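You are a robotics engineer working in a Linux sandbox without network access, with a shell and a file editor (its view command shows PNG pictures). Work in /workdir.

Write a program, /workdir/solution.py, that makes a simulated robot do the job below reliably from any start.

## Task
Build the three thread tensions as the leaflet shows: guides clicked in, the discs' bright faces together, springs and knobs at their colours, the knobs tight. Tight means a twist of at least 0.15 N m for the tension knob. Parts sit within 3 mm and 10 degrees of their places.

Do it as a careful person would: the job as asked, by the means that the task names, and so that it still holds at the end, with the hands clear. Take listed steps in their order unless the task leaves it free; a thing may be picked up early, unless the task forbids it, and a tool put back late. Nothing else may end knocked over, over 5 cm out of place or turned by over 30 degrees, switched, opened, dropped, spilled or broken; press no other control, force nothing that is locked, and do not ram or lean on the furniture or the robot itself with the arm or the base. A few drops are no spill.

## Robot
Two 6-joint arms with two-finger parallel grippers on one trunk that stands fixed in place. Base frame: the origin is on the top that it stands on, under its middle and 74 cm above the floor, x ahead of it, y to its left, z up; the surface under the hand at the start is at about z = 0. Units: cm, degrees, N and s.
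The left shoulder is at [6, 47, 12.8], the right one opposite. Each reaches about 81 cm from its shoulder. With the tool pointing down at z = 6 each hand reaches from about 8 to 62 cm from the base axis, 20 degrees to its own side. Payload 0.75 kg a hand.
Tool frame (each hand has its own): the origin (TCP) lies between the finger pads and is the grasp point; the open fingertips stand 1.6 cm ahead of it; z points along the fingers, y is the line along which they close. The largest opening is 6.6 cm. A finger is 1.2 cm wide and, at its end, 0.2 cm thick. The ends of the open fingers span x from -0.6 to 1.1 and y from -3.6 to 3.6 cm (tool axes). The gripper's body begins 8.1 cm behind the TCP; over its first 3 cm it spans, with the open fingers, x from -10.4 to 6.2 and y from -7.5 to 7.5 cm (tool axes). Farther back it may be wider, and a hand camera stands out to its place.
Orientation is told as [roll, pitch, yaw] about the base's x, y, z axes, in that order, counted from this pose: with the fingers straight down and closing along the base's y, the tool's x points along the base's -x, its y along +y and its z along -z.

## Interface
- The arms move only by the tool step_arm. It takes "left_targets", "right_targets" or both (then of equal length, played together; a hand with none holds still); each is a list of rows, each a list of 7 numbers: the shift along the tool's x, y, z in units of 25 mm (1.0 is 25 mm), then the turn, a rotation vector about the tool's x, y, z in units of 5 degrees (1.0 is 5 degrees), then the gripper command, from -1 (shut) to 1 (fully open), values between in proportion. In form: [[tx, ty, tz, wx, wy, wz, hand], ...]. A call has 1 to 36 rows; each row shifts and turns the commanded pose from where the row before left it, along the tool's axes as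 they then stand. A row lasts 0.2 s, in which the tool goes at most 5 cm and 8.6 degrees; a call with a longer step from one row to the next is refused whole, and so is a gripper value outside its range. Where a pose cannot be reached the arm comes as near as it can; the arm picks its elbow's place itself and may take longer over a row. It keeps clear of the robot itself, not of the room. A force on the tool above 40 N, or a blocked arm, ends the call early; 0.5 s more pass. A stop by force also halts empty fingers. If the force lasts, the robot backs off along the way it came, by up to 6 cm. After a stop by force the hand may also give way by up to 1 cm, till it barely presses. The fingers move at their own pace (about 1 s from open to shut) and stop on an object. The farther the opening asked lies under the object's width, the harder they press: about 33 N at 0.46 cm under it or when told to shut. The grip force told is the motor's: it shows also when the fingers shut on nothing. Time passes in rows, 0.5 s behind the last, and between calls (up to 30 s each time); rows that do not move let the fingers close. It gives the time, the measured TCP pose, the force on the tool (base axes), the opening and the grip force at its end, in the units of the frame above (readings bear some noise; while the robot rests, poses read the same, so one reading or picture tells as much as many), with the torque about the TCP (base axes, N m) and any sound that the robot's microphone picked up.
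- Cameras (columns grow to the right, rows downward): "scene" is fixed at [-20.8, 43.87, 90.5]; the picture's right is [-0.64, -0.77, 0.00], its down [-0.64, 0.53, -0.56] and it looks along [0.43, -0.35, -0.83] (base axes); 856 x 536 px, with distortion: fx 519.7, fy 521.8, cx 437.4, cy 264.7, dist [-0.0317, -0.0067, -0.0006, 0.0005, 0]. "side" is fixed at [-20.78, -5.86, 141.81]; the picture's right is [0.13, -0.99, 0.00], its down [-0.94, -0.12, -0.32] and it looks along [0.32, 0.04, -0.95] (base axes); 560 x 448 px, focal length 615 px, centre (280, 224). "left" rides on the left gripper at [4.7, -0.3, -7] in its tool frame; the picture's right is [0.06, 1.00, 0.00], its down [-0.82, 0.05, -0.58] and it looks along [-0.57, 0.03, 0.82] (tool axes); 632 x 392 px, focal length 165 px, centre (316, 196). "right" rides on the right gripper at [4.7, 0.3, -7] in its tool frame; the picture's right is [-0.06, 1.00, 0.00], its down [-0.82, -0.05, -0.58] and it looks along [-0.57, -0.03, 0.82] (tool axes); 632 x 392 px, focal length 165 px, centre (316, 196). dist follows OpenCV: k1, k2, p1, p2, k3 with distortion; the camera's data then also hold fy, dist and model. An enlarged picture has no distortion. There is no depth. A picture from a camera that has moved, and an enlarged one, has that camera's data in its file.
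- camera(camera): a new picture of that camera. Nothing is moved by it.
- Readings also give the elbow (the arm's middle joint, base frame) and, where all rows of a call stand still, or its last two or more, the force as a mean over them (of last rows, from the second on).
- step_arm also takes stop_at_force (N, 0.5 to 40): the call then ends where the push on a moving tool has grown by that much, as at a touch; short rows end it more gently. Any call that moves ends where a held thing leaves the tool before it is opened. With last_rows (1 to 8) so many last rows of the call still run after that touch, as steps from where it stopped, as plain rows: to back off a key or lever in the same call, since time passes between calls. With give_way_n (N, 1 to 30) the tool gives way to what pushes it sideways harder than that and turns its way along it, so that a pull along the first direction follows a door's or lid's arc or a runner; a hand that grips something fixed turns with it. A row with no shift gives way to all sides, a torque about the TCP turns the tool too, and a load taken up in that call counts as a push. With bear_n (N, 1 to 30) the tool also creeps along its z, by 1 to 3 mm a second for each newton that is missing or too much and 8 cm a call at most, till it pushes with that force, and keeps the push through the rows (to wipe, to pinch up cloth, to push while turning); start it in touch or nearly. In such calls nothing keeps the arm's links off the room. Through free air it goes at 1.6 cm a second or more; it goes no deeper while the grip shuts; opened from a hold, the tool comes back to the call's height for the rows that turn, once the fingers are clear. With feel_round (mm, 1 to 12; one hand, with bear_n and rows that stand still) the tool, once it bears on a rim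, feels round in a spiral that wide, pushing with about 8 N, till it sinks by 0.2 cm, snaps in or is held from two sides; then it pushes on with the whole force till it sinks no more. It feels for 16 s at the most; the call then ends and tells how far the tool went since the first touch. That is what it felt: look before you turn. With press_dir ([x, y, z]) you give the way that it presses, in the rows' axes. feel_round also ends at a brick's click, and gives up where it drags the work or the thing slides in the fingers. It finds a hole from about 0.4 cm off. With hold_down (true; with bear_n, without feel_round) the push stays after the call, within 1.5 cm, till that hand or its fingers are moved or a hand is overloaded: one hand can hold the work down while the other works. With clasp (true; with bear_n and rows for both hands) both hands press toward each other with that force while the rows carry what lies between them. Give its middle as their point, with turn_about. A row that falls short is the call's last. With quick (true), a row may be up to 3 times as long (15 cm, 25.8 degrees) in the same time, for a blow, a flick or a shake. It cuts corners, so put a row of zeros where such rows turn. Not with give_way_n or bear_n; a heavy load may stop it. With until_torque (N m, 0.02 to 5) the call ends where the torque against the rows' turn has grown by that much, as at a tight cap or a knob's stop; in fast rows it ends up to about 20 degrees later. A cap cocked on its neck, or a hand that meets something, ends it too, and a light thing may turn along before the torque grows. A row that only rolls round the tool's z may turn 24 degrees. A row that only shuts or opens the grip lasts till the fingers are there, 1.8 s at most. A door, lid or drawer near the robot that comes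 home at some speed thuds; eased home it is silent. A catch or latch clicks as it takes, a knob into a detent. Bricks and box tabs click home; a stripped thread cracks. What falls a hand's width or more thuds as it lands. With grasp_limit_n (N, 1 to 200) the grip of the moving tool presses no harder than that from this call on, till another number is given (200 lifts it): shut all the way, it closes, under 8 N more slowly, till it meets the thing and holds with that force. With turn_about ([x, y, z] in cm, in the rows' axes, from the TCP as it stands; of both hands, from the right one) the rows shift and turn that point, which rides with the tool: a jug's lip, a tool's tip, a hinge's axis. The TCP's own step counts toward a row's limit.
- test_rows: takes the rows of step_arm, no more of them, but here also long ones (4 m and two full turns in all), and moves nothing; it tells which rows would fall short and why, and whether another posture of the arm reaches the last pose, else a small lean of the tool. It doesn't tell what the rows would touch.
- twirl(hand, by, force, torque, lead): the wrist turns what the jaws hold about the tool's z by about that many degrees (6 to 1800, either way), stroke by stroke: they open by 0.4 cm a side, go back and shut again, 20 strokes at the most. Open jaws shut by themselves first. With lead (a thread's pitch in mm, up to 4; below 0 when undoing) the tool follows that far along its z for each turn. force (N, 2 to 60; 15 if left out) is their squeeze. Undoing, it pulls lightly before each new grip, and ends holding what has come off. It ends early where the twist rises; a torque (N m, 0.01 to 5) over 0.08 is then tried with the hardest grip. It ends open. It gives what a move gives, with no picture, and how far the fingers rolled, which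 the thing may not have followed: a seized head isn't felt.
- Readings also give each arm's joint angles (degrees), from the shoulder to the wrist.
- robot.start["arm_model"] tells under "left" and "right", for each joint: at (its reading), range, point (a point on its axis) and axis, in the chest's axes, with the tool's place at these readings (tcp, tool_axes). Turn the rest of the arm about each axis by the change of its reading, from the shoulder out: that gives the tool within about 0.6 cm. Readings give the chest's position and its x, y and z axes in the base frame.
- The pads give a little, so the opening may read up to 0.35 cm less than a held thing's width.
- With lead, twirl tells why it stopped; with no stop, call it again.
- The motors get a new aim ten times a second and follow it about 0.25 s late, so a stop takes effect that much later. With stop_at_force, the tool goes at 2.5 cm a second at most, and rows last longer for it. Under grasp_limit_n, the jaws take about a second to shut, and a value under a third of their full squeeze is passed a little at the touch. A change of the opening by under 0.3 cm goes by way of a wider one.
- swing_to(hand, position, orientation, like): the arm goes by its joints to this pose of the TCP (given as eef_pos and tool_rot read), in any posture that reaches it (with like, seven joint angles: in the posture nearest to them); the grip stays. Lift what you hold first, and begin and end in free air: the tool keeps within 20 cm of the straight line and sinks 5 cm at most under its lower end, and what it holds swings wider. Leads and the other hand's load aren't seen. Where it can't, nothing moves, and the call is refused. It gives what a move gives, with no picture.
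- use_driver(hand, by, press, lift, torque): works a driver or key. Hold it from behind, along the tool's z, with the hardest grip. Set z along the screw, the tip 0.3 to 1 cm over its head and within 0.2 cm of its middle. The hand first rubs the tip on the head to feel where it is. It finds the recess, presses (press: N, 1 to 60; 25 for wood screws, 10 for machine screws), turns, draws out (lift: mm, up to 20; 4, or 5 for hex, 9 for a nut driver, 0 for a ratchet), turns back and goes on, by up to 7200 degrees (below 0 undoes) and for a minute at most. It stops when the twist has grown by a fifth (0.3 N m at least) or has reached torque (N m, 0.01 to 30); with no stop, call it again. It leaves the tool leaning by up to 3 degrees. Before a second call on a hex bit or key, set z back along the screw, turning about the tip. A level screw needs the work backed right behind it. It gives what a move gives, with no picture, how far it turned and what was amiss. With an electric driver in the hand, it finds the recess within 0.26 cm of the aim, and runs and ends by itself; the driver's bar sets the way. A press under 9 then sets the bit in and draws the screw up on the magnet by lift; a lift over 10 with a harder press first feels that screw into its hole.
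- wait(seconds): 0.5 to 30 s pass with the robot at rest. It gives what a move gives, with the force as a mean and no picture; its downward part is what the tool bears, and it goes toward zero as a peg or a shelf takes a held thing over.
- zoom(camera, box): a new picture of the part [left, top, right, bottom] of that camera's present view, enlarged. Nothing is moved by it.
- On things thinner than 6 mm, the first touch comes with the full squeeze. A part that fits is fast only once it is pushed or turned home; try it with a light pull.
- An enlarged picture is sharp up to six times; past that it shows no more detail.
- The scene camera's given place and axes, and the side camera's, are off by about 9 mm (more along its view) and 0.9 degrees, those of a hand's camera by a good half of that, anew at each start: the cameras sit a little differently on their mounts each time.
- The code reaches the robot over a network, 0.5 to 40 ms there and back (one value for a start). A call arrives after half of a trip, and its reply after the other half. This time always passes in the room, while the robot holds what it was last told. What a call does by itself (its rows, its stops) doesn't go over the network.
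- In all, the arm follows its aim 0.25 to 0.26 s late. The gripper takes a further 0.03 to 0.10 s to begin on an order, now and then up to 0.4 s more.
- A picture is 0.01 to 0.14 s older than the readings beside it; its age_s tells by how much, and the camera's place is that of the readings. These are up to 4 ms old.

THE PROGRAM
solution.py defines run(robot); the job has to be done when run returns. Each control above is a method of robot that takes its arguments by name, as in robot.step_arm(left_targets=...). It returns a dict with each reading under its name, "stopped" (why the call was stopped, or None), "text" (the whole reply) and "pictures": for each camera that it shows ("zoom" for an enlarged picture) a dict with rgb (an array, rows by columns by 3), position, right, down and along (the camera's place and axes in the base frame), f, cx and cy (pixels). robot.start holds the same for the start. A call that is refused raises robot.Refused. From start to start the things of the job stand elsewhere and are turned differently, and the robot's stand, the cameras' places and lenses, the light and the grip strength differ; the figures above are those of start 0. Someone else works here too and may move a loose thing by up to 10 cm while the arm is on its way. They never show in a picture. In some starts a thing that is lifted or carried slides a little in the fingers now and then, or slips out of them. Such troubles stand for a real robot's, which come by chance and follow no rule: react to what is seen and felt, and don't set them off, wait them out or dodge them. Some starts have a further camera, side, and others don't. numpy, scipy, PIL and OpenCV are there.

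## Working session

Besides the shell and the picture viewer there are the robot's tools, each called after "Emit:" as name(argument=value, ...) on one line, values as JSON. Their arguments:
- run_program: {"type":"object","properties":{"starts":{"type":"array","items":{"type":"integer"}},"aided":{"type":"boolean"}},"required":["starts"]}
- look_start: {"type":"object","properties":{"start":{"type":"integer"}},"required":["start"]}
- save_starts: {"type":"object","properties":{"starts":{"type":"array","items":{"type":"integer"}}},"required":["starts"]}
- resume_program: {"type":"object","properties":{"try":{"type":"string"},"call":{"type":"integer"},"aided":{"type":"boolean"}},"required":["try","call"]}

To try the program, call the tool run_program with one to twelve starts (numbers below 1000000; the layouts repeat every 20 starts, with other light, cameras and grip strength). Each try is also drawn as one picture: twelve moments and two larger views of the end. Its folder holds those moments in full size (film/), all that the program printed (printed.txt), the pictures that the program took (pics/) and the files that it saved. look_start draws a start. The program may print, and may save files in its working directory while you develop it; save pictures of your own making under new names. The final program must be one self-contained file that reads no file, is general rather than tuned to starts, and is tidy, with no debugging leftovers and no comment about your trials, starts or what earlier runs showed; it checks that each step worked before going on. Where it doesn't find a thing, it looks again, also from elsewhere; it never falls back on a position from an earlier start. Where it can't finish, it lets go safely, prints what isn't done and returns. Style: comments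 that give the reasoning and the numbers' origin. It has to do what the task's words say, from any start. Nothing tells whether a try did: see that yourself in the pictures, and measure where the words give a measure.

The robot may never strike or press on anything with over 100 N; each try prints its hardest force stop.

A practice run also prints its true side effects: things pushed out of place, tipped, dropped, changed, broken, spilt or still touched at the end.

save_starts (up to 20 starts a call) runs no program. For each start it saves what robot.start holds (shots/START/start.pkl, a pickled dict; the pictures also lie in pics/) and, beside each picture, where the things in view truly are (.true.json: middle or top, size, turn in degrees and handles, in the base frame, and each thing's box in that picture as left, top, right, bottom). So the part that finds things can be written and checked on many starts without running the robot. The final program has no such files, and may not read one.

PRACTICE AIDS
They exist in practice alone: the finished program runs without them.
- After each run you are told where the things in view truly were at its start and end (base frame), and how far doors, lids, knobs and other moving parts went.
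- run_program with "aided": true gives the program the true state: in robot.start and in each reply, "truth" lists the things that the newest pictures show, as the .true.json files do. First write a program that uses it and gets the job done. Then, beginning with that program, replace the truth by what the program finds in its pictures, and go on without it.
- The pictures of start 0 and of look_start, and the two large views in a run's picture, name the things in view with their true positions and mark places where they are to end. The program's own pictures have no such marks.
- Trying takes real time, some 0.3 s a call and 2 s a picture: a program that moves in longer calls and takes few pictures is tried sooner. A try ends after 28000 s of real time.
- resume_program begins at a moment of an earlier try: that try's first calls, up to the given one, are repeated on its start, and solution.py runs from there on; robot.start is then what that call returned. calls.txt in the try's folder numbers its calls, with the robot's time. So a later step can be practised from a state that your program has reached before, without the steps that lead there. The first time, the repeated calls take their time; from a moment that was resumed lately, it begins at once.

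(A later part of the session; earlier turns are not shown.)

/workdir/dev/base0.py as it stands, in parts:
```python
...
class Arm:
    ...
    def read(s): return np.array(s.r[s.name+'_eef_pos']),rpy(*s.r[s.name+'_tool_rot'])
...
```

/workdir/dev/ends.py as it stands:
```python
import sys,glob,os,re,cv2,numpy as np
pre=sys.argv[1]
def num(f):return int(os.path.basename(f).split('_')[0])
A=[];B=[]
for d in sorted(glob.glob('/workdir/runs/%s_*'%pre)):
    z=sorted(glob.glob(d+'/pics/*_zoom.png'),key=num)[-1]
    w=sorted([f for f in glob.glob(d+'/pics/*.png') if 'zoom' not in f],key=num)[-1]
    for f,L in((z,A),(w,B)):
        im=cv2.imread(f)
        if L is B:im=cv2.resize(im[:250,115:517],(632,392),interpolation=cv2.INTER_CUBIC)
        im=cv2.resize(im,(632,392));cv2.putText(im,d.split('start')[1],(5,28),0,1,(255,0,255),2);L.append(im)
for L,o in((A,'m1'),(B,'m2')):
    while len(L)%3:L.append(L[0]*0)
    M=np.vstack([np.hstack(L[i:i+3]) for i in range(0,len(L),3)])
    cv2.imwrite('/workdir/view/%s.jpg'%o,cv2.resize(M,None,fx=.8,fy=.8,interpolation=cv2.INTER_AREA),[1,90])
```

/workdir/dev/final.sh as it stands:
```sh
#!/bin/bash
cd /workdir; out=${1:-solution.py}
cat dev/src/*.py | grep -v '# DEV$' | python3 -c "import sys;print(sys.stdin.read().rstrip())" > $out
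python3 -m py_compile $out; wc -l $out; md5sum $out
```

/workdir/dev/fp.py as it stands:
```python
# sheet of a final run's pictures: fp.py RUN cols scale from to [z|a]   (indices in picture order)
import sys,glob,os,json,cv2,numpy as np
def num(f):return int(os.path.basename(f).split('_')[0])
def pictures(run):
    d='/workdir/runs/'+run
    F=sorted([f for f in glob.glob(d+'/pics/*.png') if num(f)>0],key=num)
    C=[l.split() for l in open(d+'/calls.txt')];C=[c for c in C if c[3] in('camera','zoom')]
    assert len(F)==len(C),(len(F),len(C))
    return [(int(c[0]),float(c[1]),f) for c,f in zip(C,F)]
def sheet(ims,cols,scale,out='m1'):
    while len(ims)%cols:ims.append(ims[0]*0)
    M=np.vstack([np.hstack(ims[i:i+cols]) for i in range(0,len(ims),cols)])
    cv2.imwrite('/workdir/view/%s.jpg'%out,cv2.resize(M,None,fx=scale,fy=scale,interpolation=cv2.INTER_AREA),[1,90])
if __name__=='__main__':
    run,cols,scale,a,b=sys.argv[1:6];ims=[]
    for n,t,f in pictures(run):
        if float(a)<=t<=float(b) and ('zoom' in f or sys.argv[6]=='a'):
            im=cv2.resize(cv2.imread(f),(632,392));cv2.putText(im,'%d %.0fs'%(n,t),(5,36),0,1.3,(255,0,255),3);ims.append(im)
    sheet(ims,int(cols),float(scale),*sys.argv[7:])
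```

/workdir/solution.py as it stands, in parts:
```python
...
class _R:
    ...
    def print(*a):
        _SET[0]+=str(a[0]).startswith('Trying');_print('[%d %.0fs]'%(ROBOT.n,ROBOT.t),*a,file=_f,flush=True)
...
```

View /workdir/view/m1.jpg

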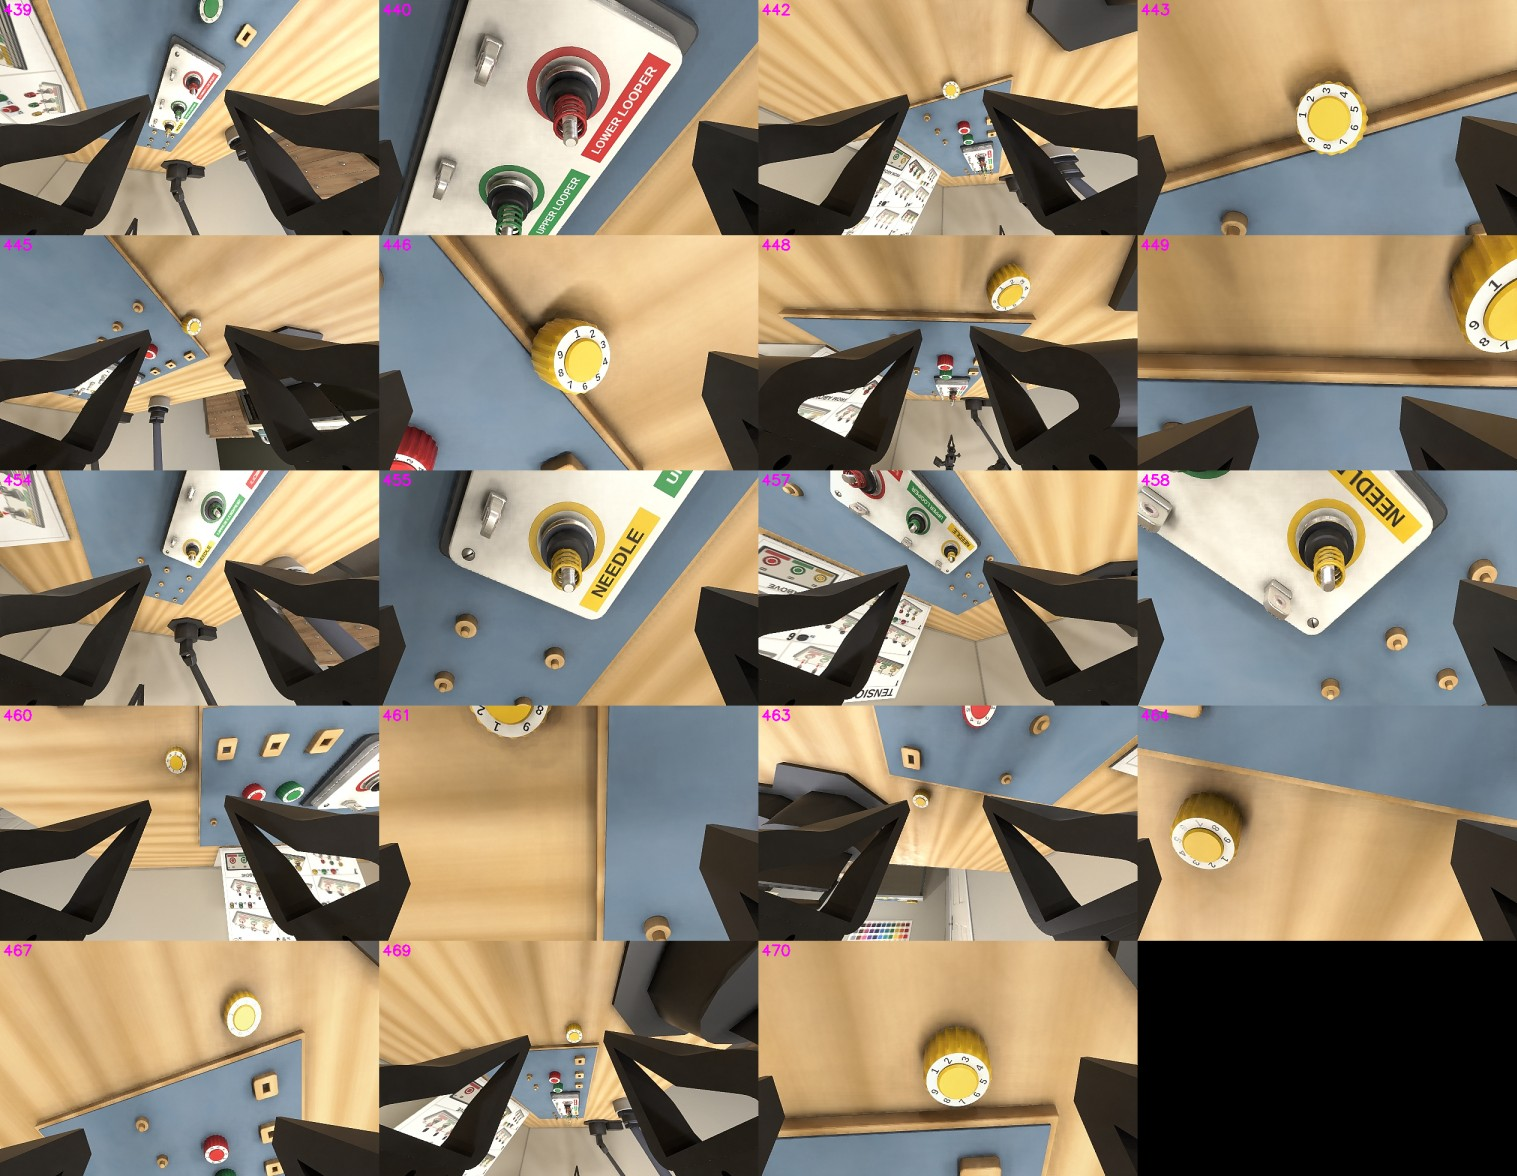

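```bash
cd /workdir && cp -r dev/src dev/src_027 && bash dev/final.sh && awk 'length>100' solution.py | wc -l; grep -n "print(\|DEV\|[^_]open(\|truth\|pickle" solution.py; grep -n -i "#.*\(trial\|start \|starts\|earlier\| run\)" solution.py; python3 - <<'EOF'
import ast,re
s=open('/workdir/solution.py').read();t=ast.parse(s)
names=[n.name for n in ast.walk(t) if isinstance(n,(ast.FunctionDef,ast.ClassDef))]+[x.id for n in t.body if isinstance(n,ast.Assign) for x in ast.walk(n) if isinstance(x,ast.Name) and isinstance(x.ctx,ast.Store)]
print('unused:',[n for n in set(names) if len(re.findall(r'\b%s\b'%n,s))<2])
EOF
```

```text
2020 solution.py
914e93680ad5e5069885553758eb8dc4  solution.py
0
1998:                print(f"Trying again: {setback}.")
2011:        print(f"Giving up: {trouble}.")
2018:        print(f"Not done: the {kind} of the {post} tension.")
2020:        print("The three tensions are built.")
unused: ['__str__', 'run']
```

Emit:
run_program(starts=[4000,4001,4002,4003,4004,4005,4006,4007,4008,4009])

```text
start 4000: the program ran to its end; ended at 1502 s after 715 calls; force stops 0; side effects: none; picture: runs/027_start4000/film.png
truly, at the start (base frame, cm): tension disc middle [16.5, 26.5, 2.3], turned -90.0 degrees; tension disc middle [23.0, 26.5, 2.3], turned -90.0 degrees; spring seat middle [29.5, 26.5, 2.5], turned -90.0 degrees; tension spring middle [29.5, -11.3, 2.9], turned -90.0 degrees; tension disc middle [16.5, 32.3, 2.3], turned -90.0 degrees; tension disc middle [23.0, 32.3, 2.3], turned -90.0 degrees; spring seat middle [29.5, 32.3, 2.5], turned -90.0 degrees; tension spring middle [29.5, -17.1, 2.9], turned -90.0 degrees; tension disc middle [16.5, 38.1, 2.3], turned -90.0 degrees; tension disc middle [23.0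, 38.1, 2.3], turned -90.0 degrees; spring seat middle [29.5, 38.1, 2.5], turned -90.0 degrees; tension spring middle [29.5, -5.5, 2.9], turned -90.0 degrees; tension knob middle [21.9, -19.0, 2.4], turned -153.0 degrees; thread guide middle [7.3, -9.4, 1.5], turned -102.0 degrees; tension knob middle [22.5, -5.5, 2.4], turned -90.0 degrees; thread guide middle [19.1, -14.6, 2.8], turned -72.0 degrees
truly, at the end (base frame, cm): tension disc middle [20.3, 17.5, 4.4], turned -60.0 degrees; tension disc middle [20.3, 17.5, 4.7], turned -110.0 degrees; spring seat middle [20.3, 17.4, 5.3], turned -120.0 degrees; tension spring middle [20.4, 17.4, 6.4], turned -80.0 degrees; tension disc middle [20.2, 10.5, 4.4], turned -74.0 degrees; tension disc middle [20.2, 10.5, 4.7], turned -110.0 degrees; spring seat middle [20.2, 10.5, 5.3], turned -122.0 degrees; tension spring middle [20.2, 10.4, 6.4], turned -119.0 degrees; tension disc middle [20.3, 3.5, 4.4], turned 149.0 degrees; tension disc middle [20.3, 3.5, 4.7], turned -85.0 degrees; spring seat middle [20.3, 3.5, 5.3], turned -131.0 degrees; tension spring middle [20.2, 3.6, 6.4], turned -78.0 degrees; tension knob middle [20.3, 17.5, 8.3], turned -49.0 degrees; thread guide middle [24.1, 17.5, 4.5], turned -90.0 degrees; tension knob middle [20.3, 10.5, 8.3], turned 1.0 degrees; thread guide middle [24.1, 10.5, 4.5], turned -90.0 degrees
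The three tensions are built.

start 4001: the program ran to its end; ended at 1346 s after 669 calls; force stops 0; side effects: none; picture: runs/027_start4001/film.png
truly, at the start (base frame, cm): tension disc middle [21.5, 11.5, 2.3], turned -90.0 degrees; tension disc middle [28.0, 11.5, 2.3], turned -90.0 degrees; spring seat middle [34.5, 11.5, 2.5], turned -90.0 degrees; tension spring middle [34.5, -26.3, 2.9], turned -90.0 degrees; tension disc middle [21.5, 17.3, 2.3], turned -90.0 degrees; tension disc middle [28.0, 17.3, 2.3], turned -90.0 degrees; spring seat middle [34.5, 17.3, 2.5], turned -90.0 degrees; tension spring middle [34.5, -32.1, 2.9], turned -90.0 degrees; tension disc middle [21.5, 23.1, 2.3], turned -90.0 degrees; tension disc middle [28.0, 23.1, 2.3], turned -90.0 degrees; spring seat middle [34.5, 23.1, 2.5], turned -90.0 degrees; tension spring middle [34.5, -20.5, 2.9], turned -90.0 degrees; tension knob middle [27.3, -36.7, 1.8], turned -119.0 degrees; thread guide middle [15.1, -18.3, 1.5], turned 165.0 degrees; tension knob middle [27.5, -20.5, 2.4], turned -90.0 degrees; thread guide middle [23.3, -23.9, 2.8], turned -112.0 degrees
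truly, at the end (base frame, cm): tension disc middle [25.2, 2.5, 4.4], turned -59.0 degrees; tension disc middle [25.2, 2.5, 4.7], turned -74.0 degrees; spring seat middle [25.2, 2.5, 5.3], turned -75.0 degrees; tension spring middle [25.1, 2.5, 6.4], turned -82.0 degrees; tension disc middle [25.2, -4.4, 4.4], turned -98.0 degrees; tension disc middle [25.2, -4.4, 4.7], turned -116.0 degrees; spring seat middle [25.2, -4.4, 5.3], turned -104.0 degrees; tension spring middle [25.1, -4.4, 6.4], turned -41.0 degrees; tension disc middle [25.2, -11.4, 4.4], turned -102.0 degrees; tension disc middle [25.2, -11.4, 4.7], turned -115.0 degrees; spring seat middle [25.2, -11.5, 5.3], turned -134.0 degrees; tension spring middle [25.3, -11.4, 6.4], turned -70.0 degrees; tension knob middle [25.2, 2.5, 8.3], turned 145.0 degrees; thread guide middle [29.0, 2.6, 4.5], turned 90.0 degrees; tension knob middle [25.2, -4.5, 8.3], turned 25.0 degrees; thread guide middle [29.0, -4.4, 4.5], turned -90.0 degrees
The three tensions are built.

start 4002: the program ran to its end; ended at 1342 s after 687 calls; force stops 0; side effects: none; picture: runs/027_start4002/film.png
truly, at the start (base frame, cm): tension disc middle [26.5, 11.5, 2.3], turned -90.0 degrees; tension disc middle [33.0, 11.5, 2.3], turned -90.0 degrees; spring seat middle [39.5, 11.5, 2.5], turned -90.0 degrees; tension spring middle [39.5, -26.3, 2.9], turned -90.0 degrees; tension disc middle [26.5, 17.3, 2.3], turned -90.0 degrees; tension disc middle [33.0, 17.3, 2.3], turned -90.0 degrees; spring seat middle [39.5, 17.3, 2.5], turned -90.0 degrees; tension spring middle [39.5, -32.1, 2.9], turned -90.0 degrees; tension disc middle [26.5, 23.1, 2.3], turned -90.0 degrees; tension disc middle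 [33.0, 23.1, 2.3], turned -90.0 degrees; spring seat middle [39.5, 23.1, 2.5], turned -90.0 degrees; tension spring middle [39.5, -20.5, 2.9], turned -90.0 degrees; tension knob middle [30.6, -39.1, 1.1], turned -24.0 degrees; thread guide middle [26.0, -20.5, 2.9], turned -90.0 degrees; tension knob middle [32.5, -20.5, 2.4], turned -90.0 degrees; thread guide middle [22.5, -28.4, 2.8], turned 175.0 degrees
truly, at the end (base frame, cm): tension disc middle [30.2, 2.5, 4.4], turned -59.0 degrees; tension disc middle [30.2, 2.5, 4.7], turned -62.0 degrees; spring seat middle [30.2, 2.5, 5.3], turned -76.0 degrees; tension spring middle [30.1, 2.6, 6.4], turned -57.0 degrees; tension disc middle [30.2, -4.5, 4.4], turned -106.0 degrees; tension disc middle [30.2, -4.5, 4.7], turned -125.0 degrees; spring seat middle [30.2, -4.4, 5.3], turned -109.0 degrees; tension spring middle [30.2, -4.4, 6.4], turned -50.0 degrees; tension disc middle [30.1, -11.5, 4.4], turned -119.0 degrees; tension disc middle [30.2, -11.5, 4.7], turned -128.0 degrees; spring seat middle [30.2, -11.5, 5.3], turned -131.0 degrees; tension spring middle [30.1, -11.4, 6.4], turned -70.0 degrees; tension knob middle [30.2, 2.5, 8.3], turned -100.0 degrees; thread guide middle [34.0, -11.5, 4.5], turned -91.0 degrees; tension knob middle [30.2, -4.5, 8.3], turned -42.0 degrees; thread guide middle [34.0, 2.5, 4.5], turned 90.0 degrees
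The three tensions are built.

start 4003: the program ran to its end; ended at 1411 s after 709 calls; force stops 0; side effects: none; picture: runs/027_start4003/film.png
truly, at the start (base frame, cm): tension disc middle [21.5, 16.5, 2.3], turned -90.0 degrees; tension disc middle [28.0, 16.5, 2.3], turned -90.0 degrees; spring seat middle [34.5, 16.5, 2.5], turned -90.0 degrees; tension spring middle [34.5, -21.3, 2.9], turned -90.0 degrees; tension disc middle [21.5, 22.3, 2.3], turned -90.0 degrees; tension disc middle [28.0, 22.3, 2.3], turned -90.0 degrees; spring seat middle [34.5, 22.3, 2.5], turned -90.0 degrees; tension spring middle [34.5, -27.1, 2.9], turned -90.0 degrees; tension disc middle [21.5, 28.1, 2.3], turned -90.0 degrees; tension disc middle [28.0, 28.1, 2.3], turned -90.0 degrees; spring seat middle [34.5, 28.1, 2.5], turned -90.0 degrees; tension spring middle [34.5, -15.5, 2.9], turned -90.0 degrees; tension knob middle [24.9, -32.7, 1.5], turned -5.0 degrees; thread guide middle [13.4, -9.6, 1.5], turned -53.0 degrees; tension knob middle [27.5, -15.5, 2.4], turned -90.0 degrees; thread guide middle [17.3, -24.1, 2.8], turned 58.0 degrees
truly, at the end (base frame, cm): tension disc middle [25.2, 7.5, 4.4], turned -60.0 degrees; tension disc middle [25.2, 7.5, 4.7], turned -90.0 degrees; spring seat middle [25.2, 7.5, 5.3], turned -90.0 degrees; tension disc middle [25.2, 0.5, 4.4], turned -90.0 degrees; tension disc middle [25.2, 0.5, 4.7], turned -112.0 degrees; spring seat middle [25.2, 0.5, 5.3], turned -112.0 degrees; tension spring middle [25.1, 0.6, 6.4], turned -46.0 degrees; tension disc middle [25.2, -6.5, 4.4], turned -121.0 degrees; tension disc middle [25.2, -6.5, 4.7], turned -124.0 degrees; spring seat middle [25.2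, -6.5, 5.3], turned -128.0 degrees; tension spring middle [25.2, -6.4, 6.4], turned -60.0 degrees; tension knob middle [25.2, 7.5, 8.3], turned -85.0 degrees; thread guide middle [29.0, 7.5, 4.5], turned -90.0 degrees; tension knob middle [25.2, 0.5, 8.3], turned 23.0 degrees; thread guide middle [29.0, 0.5, 4.5], turned 89.0 degrees; tension knob middle [25.2, -6.5, 8.3], turned 62.0 degrees
Trying again: something is in the way of the bright guide.
The three tensions are built.

start 4004: the program ran to its end; ended at 1392 s after 710 calls; force stops 0; side effects: none; picture: runs/027_start4004/film.png
truly, at the start (base frame, cm): tension disc middle [26.5, 6.5, 2.3], turned -90.0 degrees; tension disc middle [33.0, 6.5, 2.3], turned -90.0 degrees; spring seat middle [39.5, 6.5, 2.5], turned -90.0 degrees; tension spring middle [39.5, -31.3, 2.9], turned -90.0 degrees; tension disc middle [26.5, 12.3, 2.3], turned -90.0 degrees; tension disc middle [33.0, 12.3, 2.3], turned -90.0 degrees; spring seat middle [39.5, 12.3, 2.5], turned -90.0 degrees; tension spring middle [39.5, -37.1, 2.9], turned -90.0 degrees; tension disc middle [26.5, 18.1, 2.3], turned -90.0 degrees; tension disc middle [33.0, 18.1, 2.3], turned -90.0 degrees; spring seat middle [39.5, 18.1, 2.5], turned -90.0 degrees; tension spring middle [39.5, -25.5, 2.9], turned -90.0 degrees; tension knob middle [28.6, -42.9, 1.1], turned -138.0 degrees; thread guide middle [22.2, -19.6, 2.8], turned -162.0 degrees; tension knob middle [29.6, -25.3, 2.4], turned 63.0 degrees; thread guide middle [16.6, -29.2, 1.5], turned 3.0 degrees
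truly, at the end (base frame, cm): tension disc middle [30.0, -2.4, 4.4], turned -61.0 degrees; tension disc middle [30.0, -2.4, 4.7], turned -69.0 degrees; spring seat middle [30.0, -2.4, 5.3], turned -74.0 degrees; tension spring middle [29.9, -2.4, 6.4], turned -64.0 degrees; tension disc middle [30.0, -9.4, 4.4], turned -166.0 degrees; tension disc middle [30.0, -9.4, 4.7], turned -125.0 degrees; spring seat middle [30.1, -9.4, 5.3], turned -138.0 degrees; tension spring middle [29.9, -9.4, 6.4], turned -41.0 degrees; tension disc middle [30.0, -16.4, 4.4], turned -123.0 degrees; tension disc middle [30.1, -16.4, 4.7], turned -123.0 degrees; spring seat middle [30.1, -16.4, 5.3], turned -132.0 degrees; tension spring middle [30.1, -16.4, 6.4], turned -61.0 degrees; tension knob middle [30.0, -2.4, 8.3], turned 72.0 degrees; thread guide middle [33.8, -2.4, 4.5], turned 90.0 degrees; tension knob middle [30.0, -9.4, 8.3], turned -174.0 degrees; thread guide middle [33.8, -9.4, 4.5], turned 90.0 degrees
The three tensions are built.

start 4005: the program ran to its end; ended at 1323 s after 640 calls; force stops 0; side effects: none; picture: runs/027_start4005/film.png
truly, at the start (base frame, cm): tension disc middle [16.5, 6.5, 2.3], turned -90.0 degrees; tension disc middle [23.0, 6.5, 2.3], turned -90.0 degrees; spring seat middle [29.5, 6.5, 2.5], turned -90.0 degrees; tension spring middle [29.5, -31.3, 2.9], turned -90.0 degrees; tension disc middle [16.5, 12.3, 2.3], turned -90.0 degrees; tension disc middle [23.0, 12.3, 2.3], turned -90.0 degrees; spring seat middle [29.5, 12.3, 2.5], turned -90.0 degrees; tension spring middle [29.5, -37.1, 2.9], turned -90.0 degrees; tension disc middle [16.5, 18.1, 2.3], turned -90.0 degrees; tension disc middle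 [23.0, 18.1, 2.3], turned -90.0 degrees; spring seat middle [29.5, 18.1, 2.5], turned -90.0 degrees; tension spring middle [29.5, -25.5, 2.9], turned -90.0 degrees; tension knob middle [23.9, -44.0, 1.1], turned 162.0 degrees; thread guide middle [7.3, -26.1, 1.5], turned -107.0 degrees; tension knob middle [22.5, -25.5, 2.4], turned -90.0 degrees; thread guide middle [12.2, -30.1, 2.8], turned -164.0 degrees
truly, at the end (base frame, cm): tension disc middle [20.2, -2.5, 4.4], turned -45.0 degrees; tension disc middle [20.2, -2.5, 4.7], turned -59.0 degrees; spring seat middle [20.2, -2.5, 5.3], turned -77.0 degrees; tension spring middle [20.1, -2.5, 6.4], turned -58.0 degrees; tension disc middle [20.1, -9.5, 4.4], turned -120.0 degrees; tension disc middle [20.2, -9.5, 4.7], turned -80.0 degrees; spring seat middle [20.2, -9.5, 5.3], turned -124.0 degrees; tension spring middle [20.1, -9.5, 6.4], turned -56.0 degrees; tension disc middle [20.2, -16.5, 4.4], turned -119.0 degrees; tension disc middle [20.2, -16.5, 4.7], turned -106.0 degrees; spring seat middle [20.2, -16.5, 5.3], turned -131.0 degrees; tension spring middle [20.1, -16.5, 6.4], turned -68.0 degrees; tension knob middle [20.2, -2.5, 8.3], turned -44.0 degrees; thread guide middle [24.0, -2.5, 4.5], turned -90.0 degrees; tension knob middle [20.2, -9.5, 8.3], turned 16.0 degrees; thread guide middle [24.0, -9.5, 4.5], turned -90.0 degrees
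The three tensions are built.

start 4006: the program ran to its end; ended at 1302 s after 669 calls; force stops 0; side effects: none; picture: runs/027_start4006/film.png
truly, at the start (base frame, cm): tension disc middle [16.5, 16.5, 2.3], turned -90.0 degrees; tension disc middle [23.0, 16.5, 2.3], turned -90.0 degrees; spring seat middle [29.5, 16.5, 2.5], turned -90.0 degrees; tension spring middle [29.5, -21.3, 2.9], turned -90.0 degrees; tension disc middle [16.5, 22.3, 2.3], turned -90.0 degrees; tension disc middle [23.0, 22.3, 2.3], turned -90.0 degrees; spring seat middle [29.5, 22.3, 2.5], turned -90.0 degrees; tension spring middle [29.5, -27.1, 2.9], turned -90.0 degrees; tension disc middle [16.5, 28.1, 2.3], turned -90.0 degrees; tension disc middle [23.0, 28.1, 2.3], turned -90.0 degrees; spring seat middle [29.5, 28.1, 2.5], turned -90.0 degrees; tension spring middle [29.5, -15.5, 2.9], turned -90.0 degrees; tension knob middle [27.6, -35.5, 1.1], turned -114.0 degrees; thread guide middle [16.0, -15.5, 2.9], turned -90.0 degrees; tension knob middle [22.5, -15.5, 2.4], turned -90.0 degrees; thread guide middle [18.8, -17.3, 2.8], turned 153.0 degrees
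truly, at the end (base frame, cm): tension disc middle [20.2, 7.5, 4.4], turned -46.0 degrees; tension disc middle [20.2, 7.5, 4.7], turned -80.0 degrees; spring seat middle [20.1, 7.5, 5.3], turned -76.0 degrees; tension spring middle [20.1, 7.4, 6.4], turned -60.0 degrees; tension disc middle [20.1, 0.5, 4.4], turned -75.0 degrees; tension disc middle [20.2, 0.5, 4.7], turned -81.0 degrees; spring seat middle [20.2, 0.5, 5.3], turned -117.0 degrees; tension spring middle [20.1, 0.4, 6.4], turned -45.0 degrees; tension disc middle [20.2, -6.5, 4.4], turned -105.0 degrees; tension disc middle [20.2, -6.5, 4.7], turned -129.0 degrees; spring seat middle [20.2, -6.5, 5.3], turned -126.0 degrees; tension spring middle [20.1, -6.5, 6.4], turned -70.0 degrees; tension knob middle [20.2, 7.5, 8.3], turned -25.0 degrees; thread guide middle [24.0, -6.5, 4.5], turned -90.0 degrees; tension knob middle [20.2, 0.5, 8.3], turned 85.0 degrees; thread guide middle [24.0, 7.5, 4.5], turned 89.0 degrees
The three tensions are built.

start 4007: the program ran to its end; ended at 1329 s after 649 calls; force stops 0; side effects: none; picture: runs/027_start4007/film.png
truly, at the start (base frame, cm): tension disc middle [16.5, 21.5, 2.3], turned -90.0 degrees; tension disc middle [23.0, 21.5, 2.3], turned -90.0 degrees; spring seat middle [29.5, 21.5, 2.5], turned -90.0 degrees; tension spring middle [29.5, -16.3, 2.9], turned -90.0 degrees; tension disc middle [16.5, 27.3, 2.3], turned -90.0 degrees; tension disc middle [23.0, 27.3, 2.3], turned -90.0 degrees; spring seat middle [29.5, 27.3, 2.5], turned -90.0 degrees; tension spring middle [29.5, -22.1, 2.9], turned -90.0 degrees; tension disc middle [16.5, 33.1, 2.3], turned -90.0 degrees; tension disc middle [23.0, 33.1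, 2.3], turned -90.0 degrees; spring seat middle [29.5, 33.1, 2.5], turned -90.0 degrees; tension spring middle [29.5, -10.5, 2.9], turned -90.0 degrees; tension knob middle [23.9, -29.6, 1.1], turned 2.0 degrees; thread guide middle [10.7, -12.4, 1.5], turned -169.0 degrees; tension knob middle [19.9, -9.8, 2.4], turned 97.0 degrees; thread guide middle [9.9, -19.4, 1.5], turned 148.0 degrees
truly, at the end (base frame, cm): tension disc middle [20.2, 12.5, 4.4], turned -59.0 degrees; tension disc middle [20.2, 12.5, 4.7], turned -101.0 degrees; spring seat middle [20.2, 12.5, 5.3], turned -118.0 degrees; tension spring middle [20.1, 12.5, 6.4], turned -75.0 degrees; tension disc middle [20.2, 5.5, 4.4], turned -93.0 degrees; tension disc middle [20.2, 5.5, 4.7], turned -114.0 degrees; spring seat middle [20.2, 5.5, 5.3], turned -123.0 degrees; tension spring middle [20.2, 5.5, 6.4], turned -59.0 degrees; tension disc middle [20.2, -1.5, 4.4], turned -72.0 degrees; tension disc middle [20.2, -1.5, 4.7], turned -117.0 degrees; spring seat middle [20.2, -1.5, 5.3], turned -134.0 degrees; tension spring middle [20.1, -1.5, 6.4], turned -77.0 degrees; tension knob middle [20.2, 12.5, 8.3], turned 72.0 degrees; thread guide middle [24.0, 12.5, 4.5], turned -90.0 degrees; tension knob middle [20.2, 5.5, 8.3], turned -172.0 degrees; thread guide middle [24.0, 5.5, 4.5], turned 89.0 degrees
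The three tensions are built.

start 4008: the program ran to its end; ended at 1296 s after 639 calls; force stops 0; side effects: none; picture: runs/027_start4008/film.png
truly, at the start (base frame, cm): tension disc middle [21.5, 16.5, 2.3], turned -90.0 degrees; tension disc middle [28.0, 16.5, 2.3], turned -90.0 degrees; spring seat middle [34.5, 16.5, 2.5], turned -90.0 degrees; tension spring middle [34.5, -21.3, 2.9], turned -90.0 degrees; tension disc middle [21.5, 22.3, 2.3], turned -90.0 degrees; tension disc middle [28.0, 22.3, 2.3], turned -90.0 degrees; spring seat middle [34.5, 22.3, 2.5], turned -90.0 degrees; tension spring middle [34.5, -27.1, 2.9], turned -90.0 degrees; tension disc middle [21.5, 28.1, 2.3], turned -90.0 degrees; tension disc middle [28.0, 28.1, 2.3], turned -90.0 degrees; spring seat middle [34.5, 28.1, 2.5], turned -90.0 degrees; tension spring middle [34.5, -15.5, 2.9], turned -90.0 degrees; tension knob middle [32.2, -32.1, 1.1], turned -171.0 degrees; thread guide middle [15.7, -16.6, 1.5], turned -40.0 degrees; tension knob middle [27.5, -15.5, 2.4], turned -90.0 degrees; thread guide middle [15.6, -21.6, 1.5], turned 46.0 degrees
truly, at the end (base frame, cm): tension disc middle [25.2, 7.6, 4.4], turned -60.0 degrees; tension disc middle [25.2, 7.6, 4.7], turned -85.0 degrees; spring seat middle [25.2, 7.6, 5.3], turned -90.0 degrees; tension spring middle [25.1, 7.6, 6.4], turned -63.0 degrees; tension disc middle [25.2, 0.6, 4.4], turned -90.0 degrees; tension disc middle [25.2, 0.6, 4.7], turned -111.0 degrees; spring seat middle [25.2, 0.6, 5.3], turned -108.0 degrees; tension spring middle [25.2, 0.7, 6.4], turned -56.0 degrees; tension disc middle [25.2, -6.4, 4.4], turned -120.0 degrees; tension disc middle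 [25.2, -6.4, 4.7], turned -144.0 degrees; spring seat middle [25.2, -6.4, 5.3], turned -132.0 degrees; tension spring middle [25.3, -6.4, 6.4], turned -68.0 degrees; tension knob middle [25.2, 7.6, 8.3], turned -61.0 degrees; thread guide middle [29.0, 7.6, 4.5], turned -90.0 degrees; tension knob middle [25.2, 0.6, 8.3], turned 27.0 degrees; thread guide middle [29.0, 0.6, 4.5], turned -90.0 degrees
The three tensions are built.

start 4009: the program ran to its end; ended at 1471 s after 713 calls; force stops 0; side effects: none; picture: runs/027_start4009/film.png
truly, at the start (base frame, cm): tension disc middle [11.5, 16.5, 2.3], turned -90.0 degrees; tension disc middle [18.0, 16.5, 2.3], turned -90.0 degrees; spring seat middle [24.5, 16.5, 2.5], turned -90.0 degrees; tension spring middle [24.5, -21.3, 2.9], turned -90.0 degrees; tension disc middle [11.5, 22.3, 2.3], turned -90.0 degrees; tension disc middle [18.0, 22.3, 2.3], turned -90.0 degrees; spring seat middle [24.5, 22.3, 2.5], turned -90.0 degrees; tension spring middle [24.5, -27.1, 2.9], turned -90.0 degrees; tension disc middle [11.5, 28.1, 2.3], turned -90.0 degrees; tension disc middle [18.0, 28.1, 2.3], turned -90.0 degrees; spring seat middle [24.5, 28.1, 2.5], turned -90.0 degrees; tension spring middle [24.5, -15.5, 2.9], turned -90.0 degrees; tension knob middle [15.0, -31.9, 1.7], turned 155.0 degrees; thread guide middle [2.7, -12.3, 1.5], turned -89.0 degrees; tension knob middle [16.8, -16.6, 2.4], turned 6.0 degrees; thread guide middle [8.3, -23.5, 2.8], turned 107.0 degrees
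truly, at the end (base frame, cm): tension disc middle [15.2, 7.5, 4.4], turned -44.0 degrees; tension disc middle [15.2, 7.5, 4.7], turned -65.0 degrees; spring seat middle [15.2, 7.5, 5.3], turned -59.0 degrees; tension spring middle [15.2, 7.5, 6.4], turned -61.0 degrees; tension disc middle [15.2, 0.5, 4.4], turned -74.0 degrees; tension disc middle [15.2, 0.5, 4.7], turned -80.0 degrees; spring seat middle [15.2, 0.5, 5.3], turned -117.0 degrees; tension spring middle [15.3, 0.6, 6.4], turned -59.0 degrees; tension disc middle [15.2, -6.5, 4.4], turned -74.0 degrees; tension disc middle [15.2, -6.5, 4.7], turned -82.0 degrees; spring seat middle [15.2, -6.5, 5.3], turned -99.0 degrees; tension spring middle [15.3, -6.5, 6.4], turned -79.0 degrees; tension knob middle [15.2, 7.5, 8.3], turned 80.0 degrees; thread guide middle [19.0, 7.5, 4.5], turned -90.0 degrees; tension knob middle [15.2, 0.5, 8.3], turned 50.0 degrees; thread guide middle [19.0, 0.5, 4.5], turned 90.0 degrees
Trying again: the red knob does not lie as it did.
The three tensions are built.
```

```bash
cd /workdir; python3 dev/fp.py 027_start4003 6 0.4 70 380 z m1; python3 dev/fp.py 027_start4003 5 0.48 680 1420 z m2
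```

```text
(no output)
```

View /workdir/view/m1.jpg

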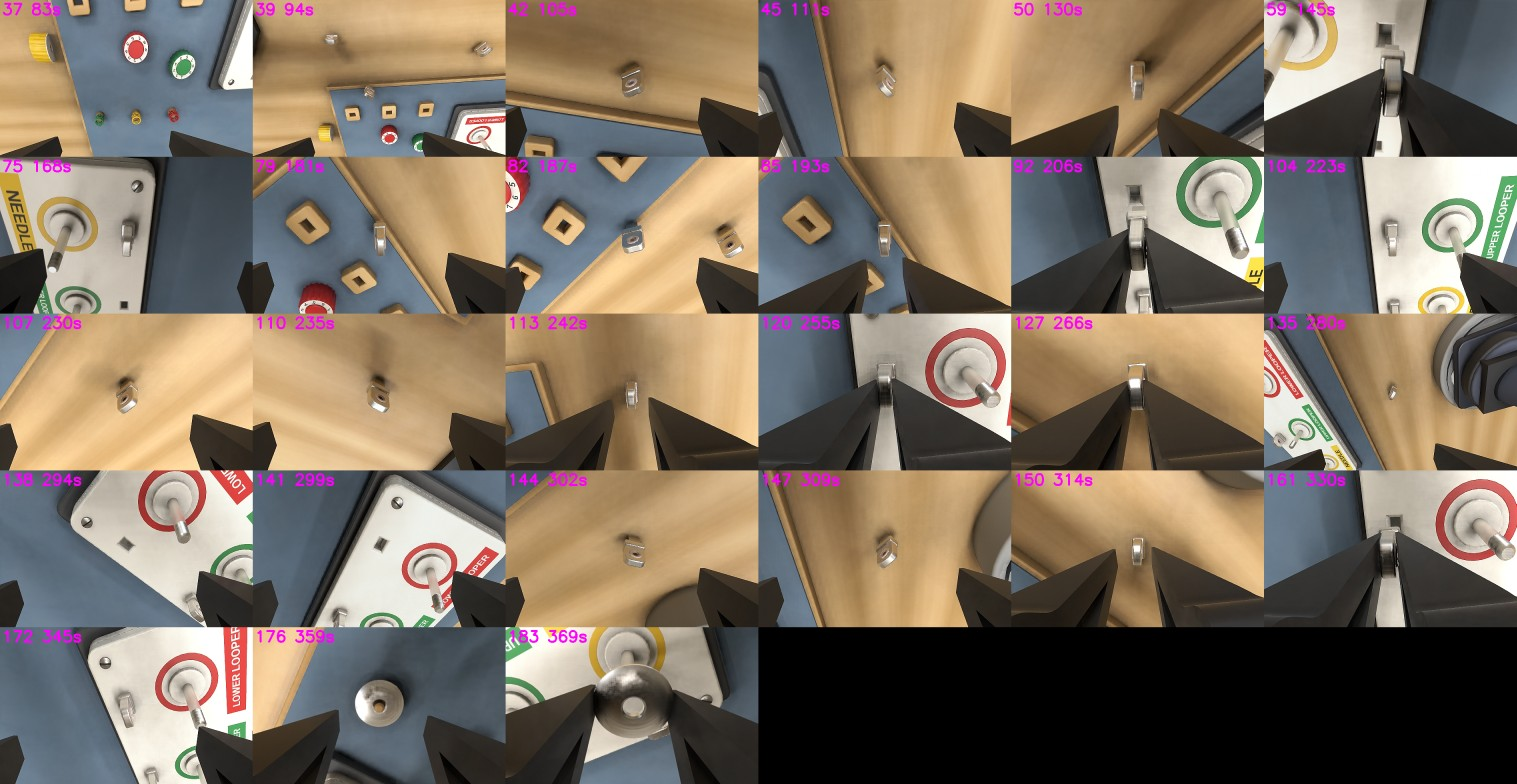

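View /workdir/view/m2.jpg

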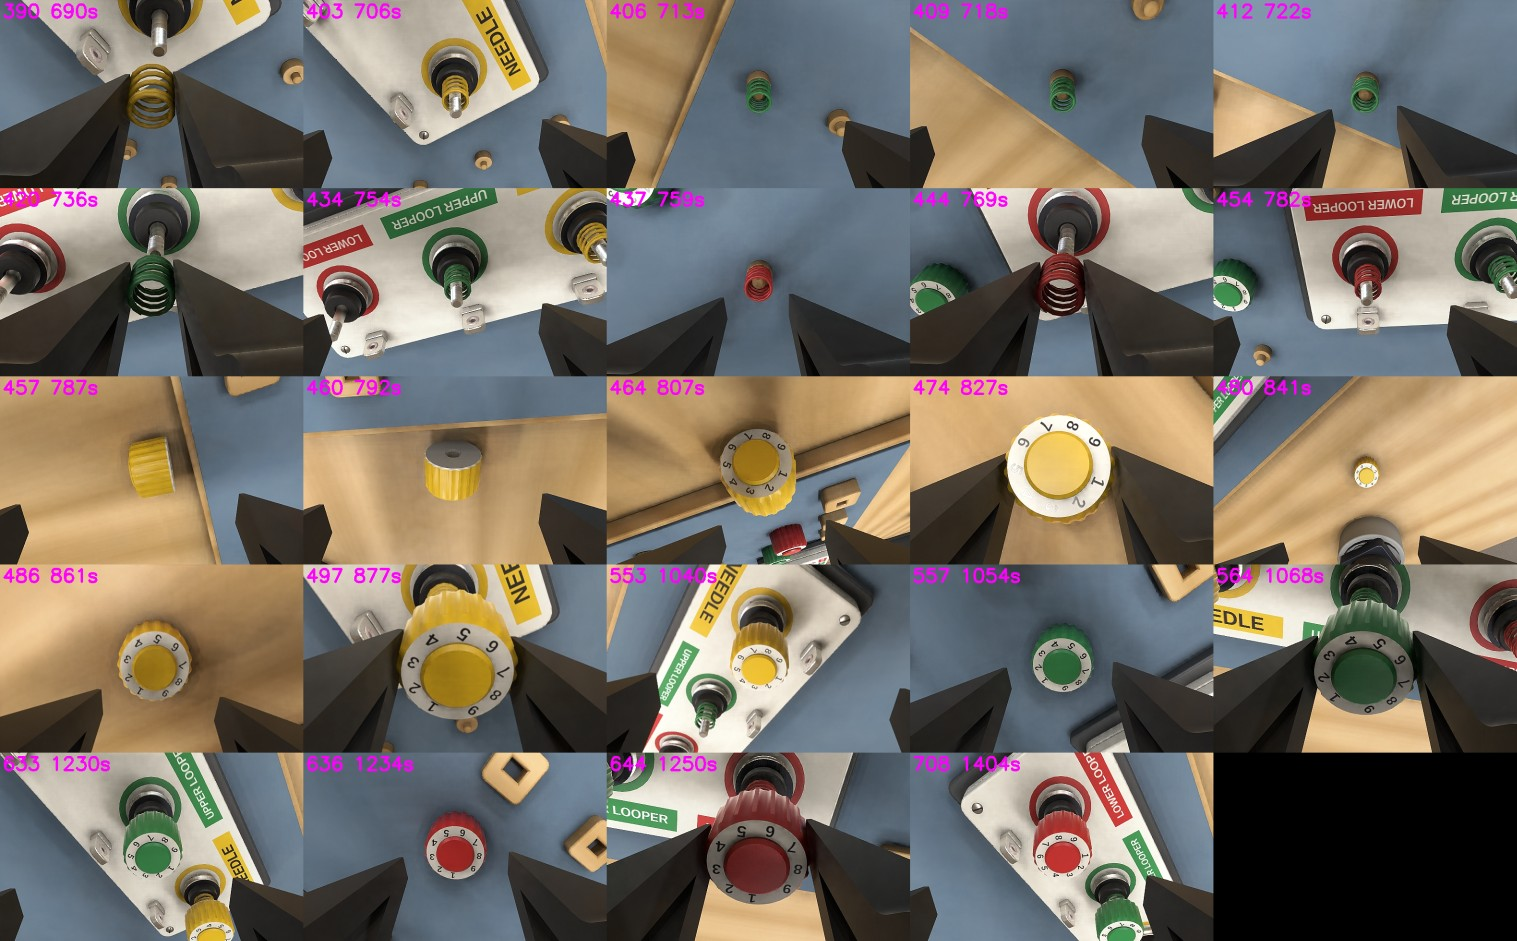

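```bash
cd /workdir && md5sum solution.py && python3 dev/ends.py 027 && ls -la view/m1.jpg view/m2.jpg && ls
```

```text
914e93680ad5e5069885553758eb8dc4  solution.py
-rw-r--r-- 1 agent agent 344706 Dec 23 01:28 view/m1.jpg
-rw-r--r-- 1 agent agent 307313 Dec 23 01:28 view/m2.jpg
__pycache__
dev
pics
runs
shots
solution.py
start0
view
```

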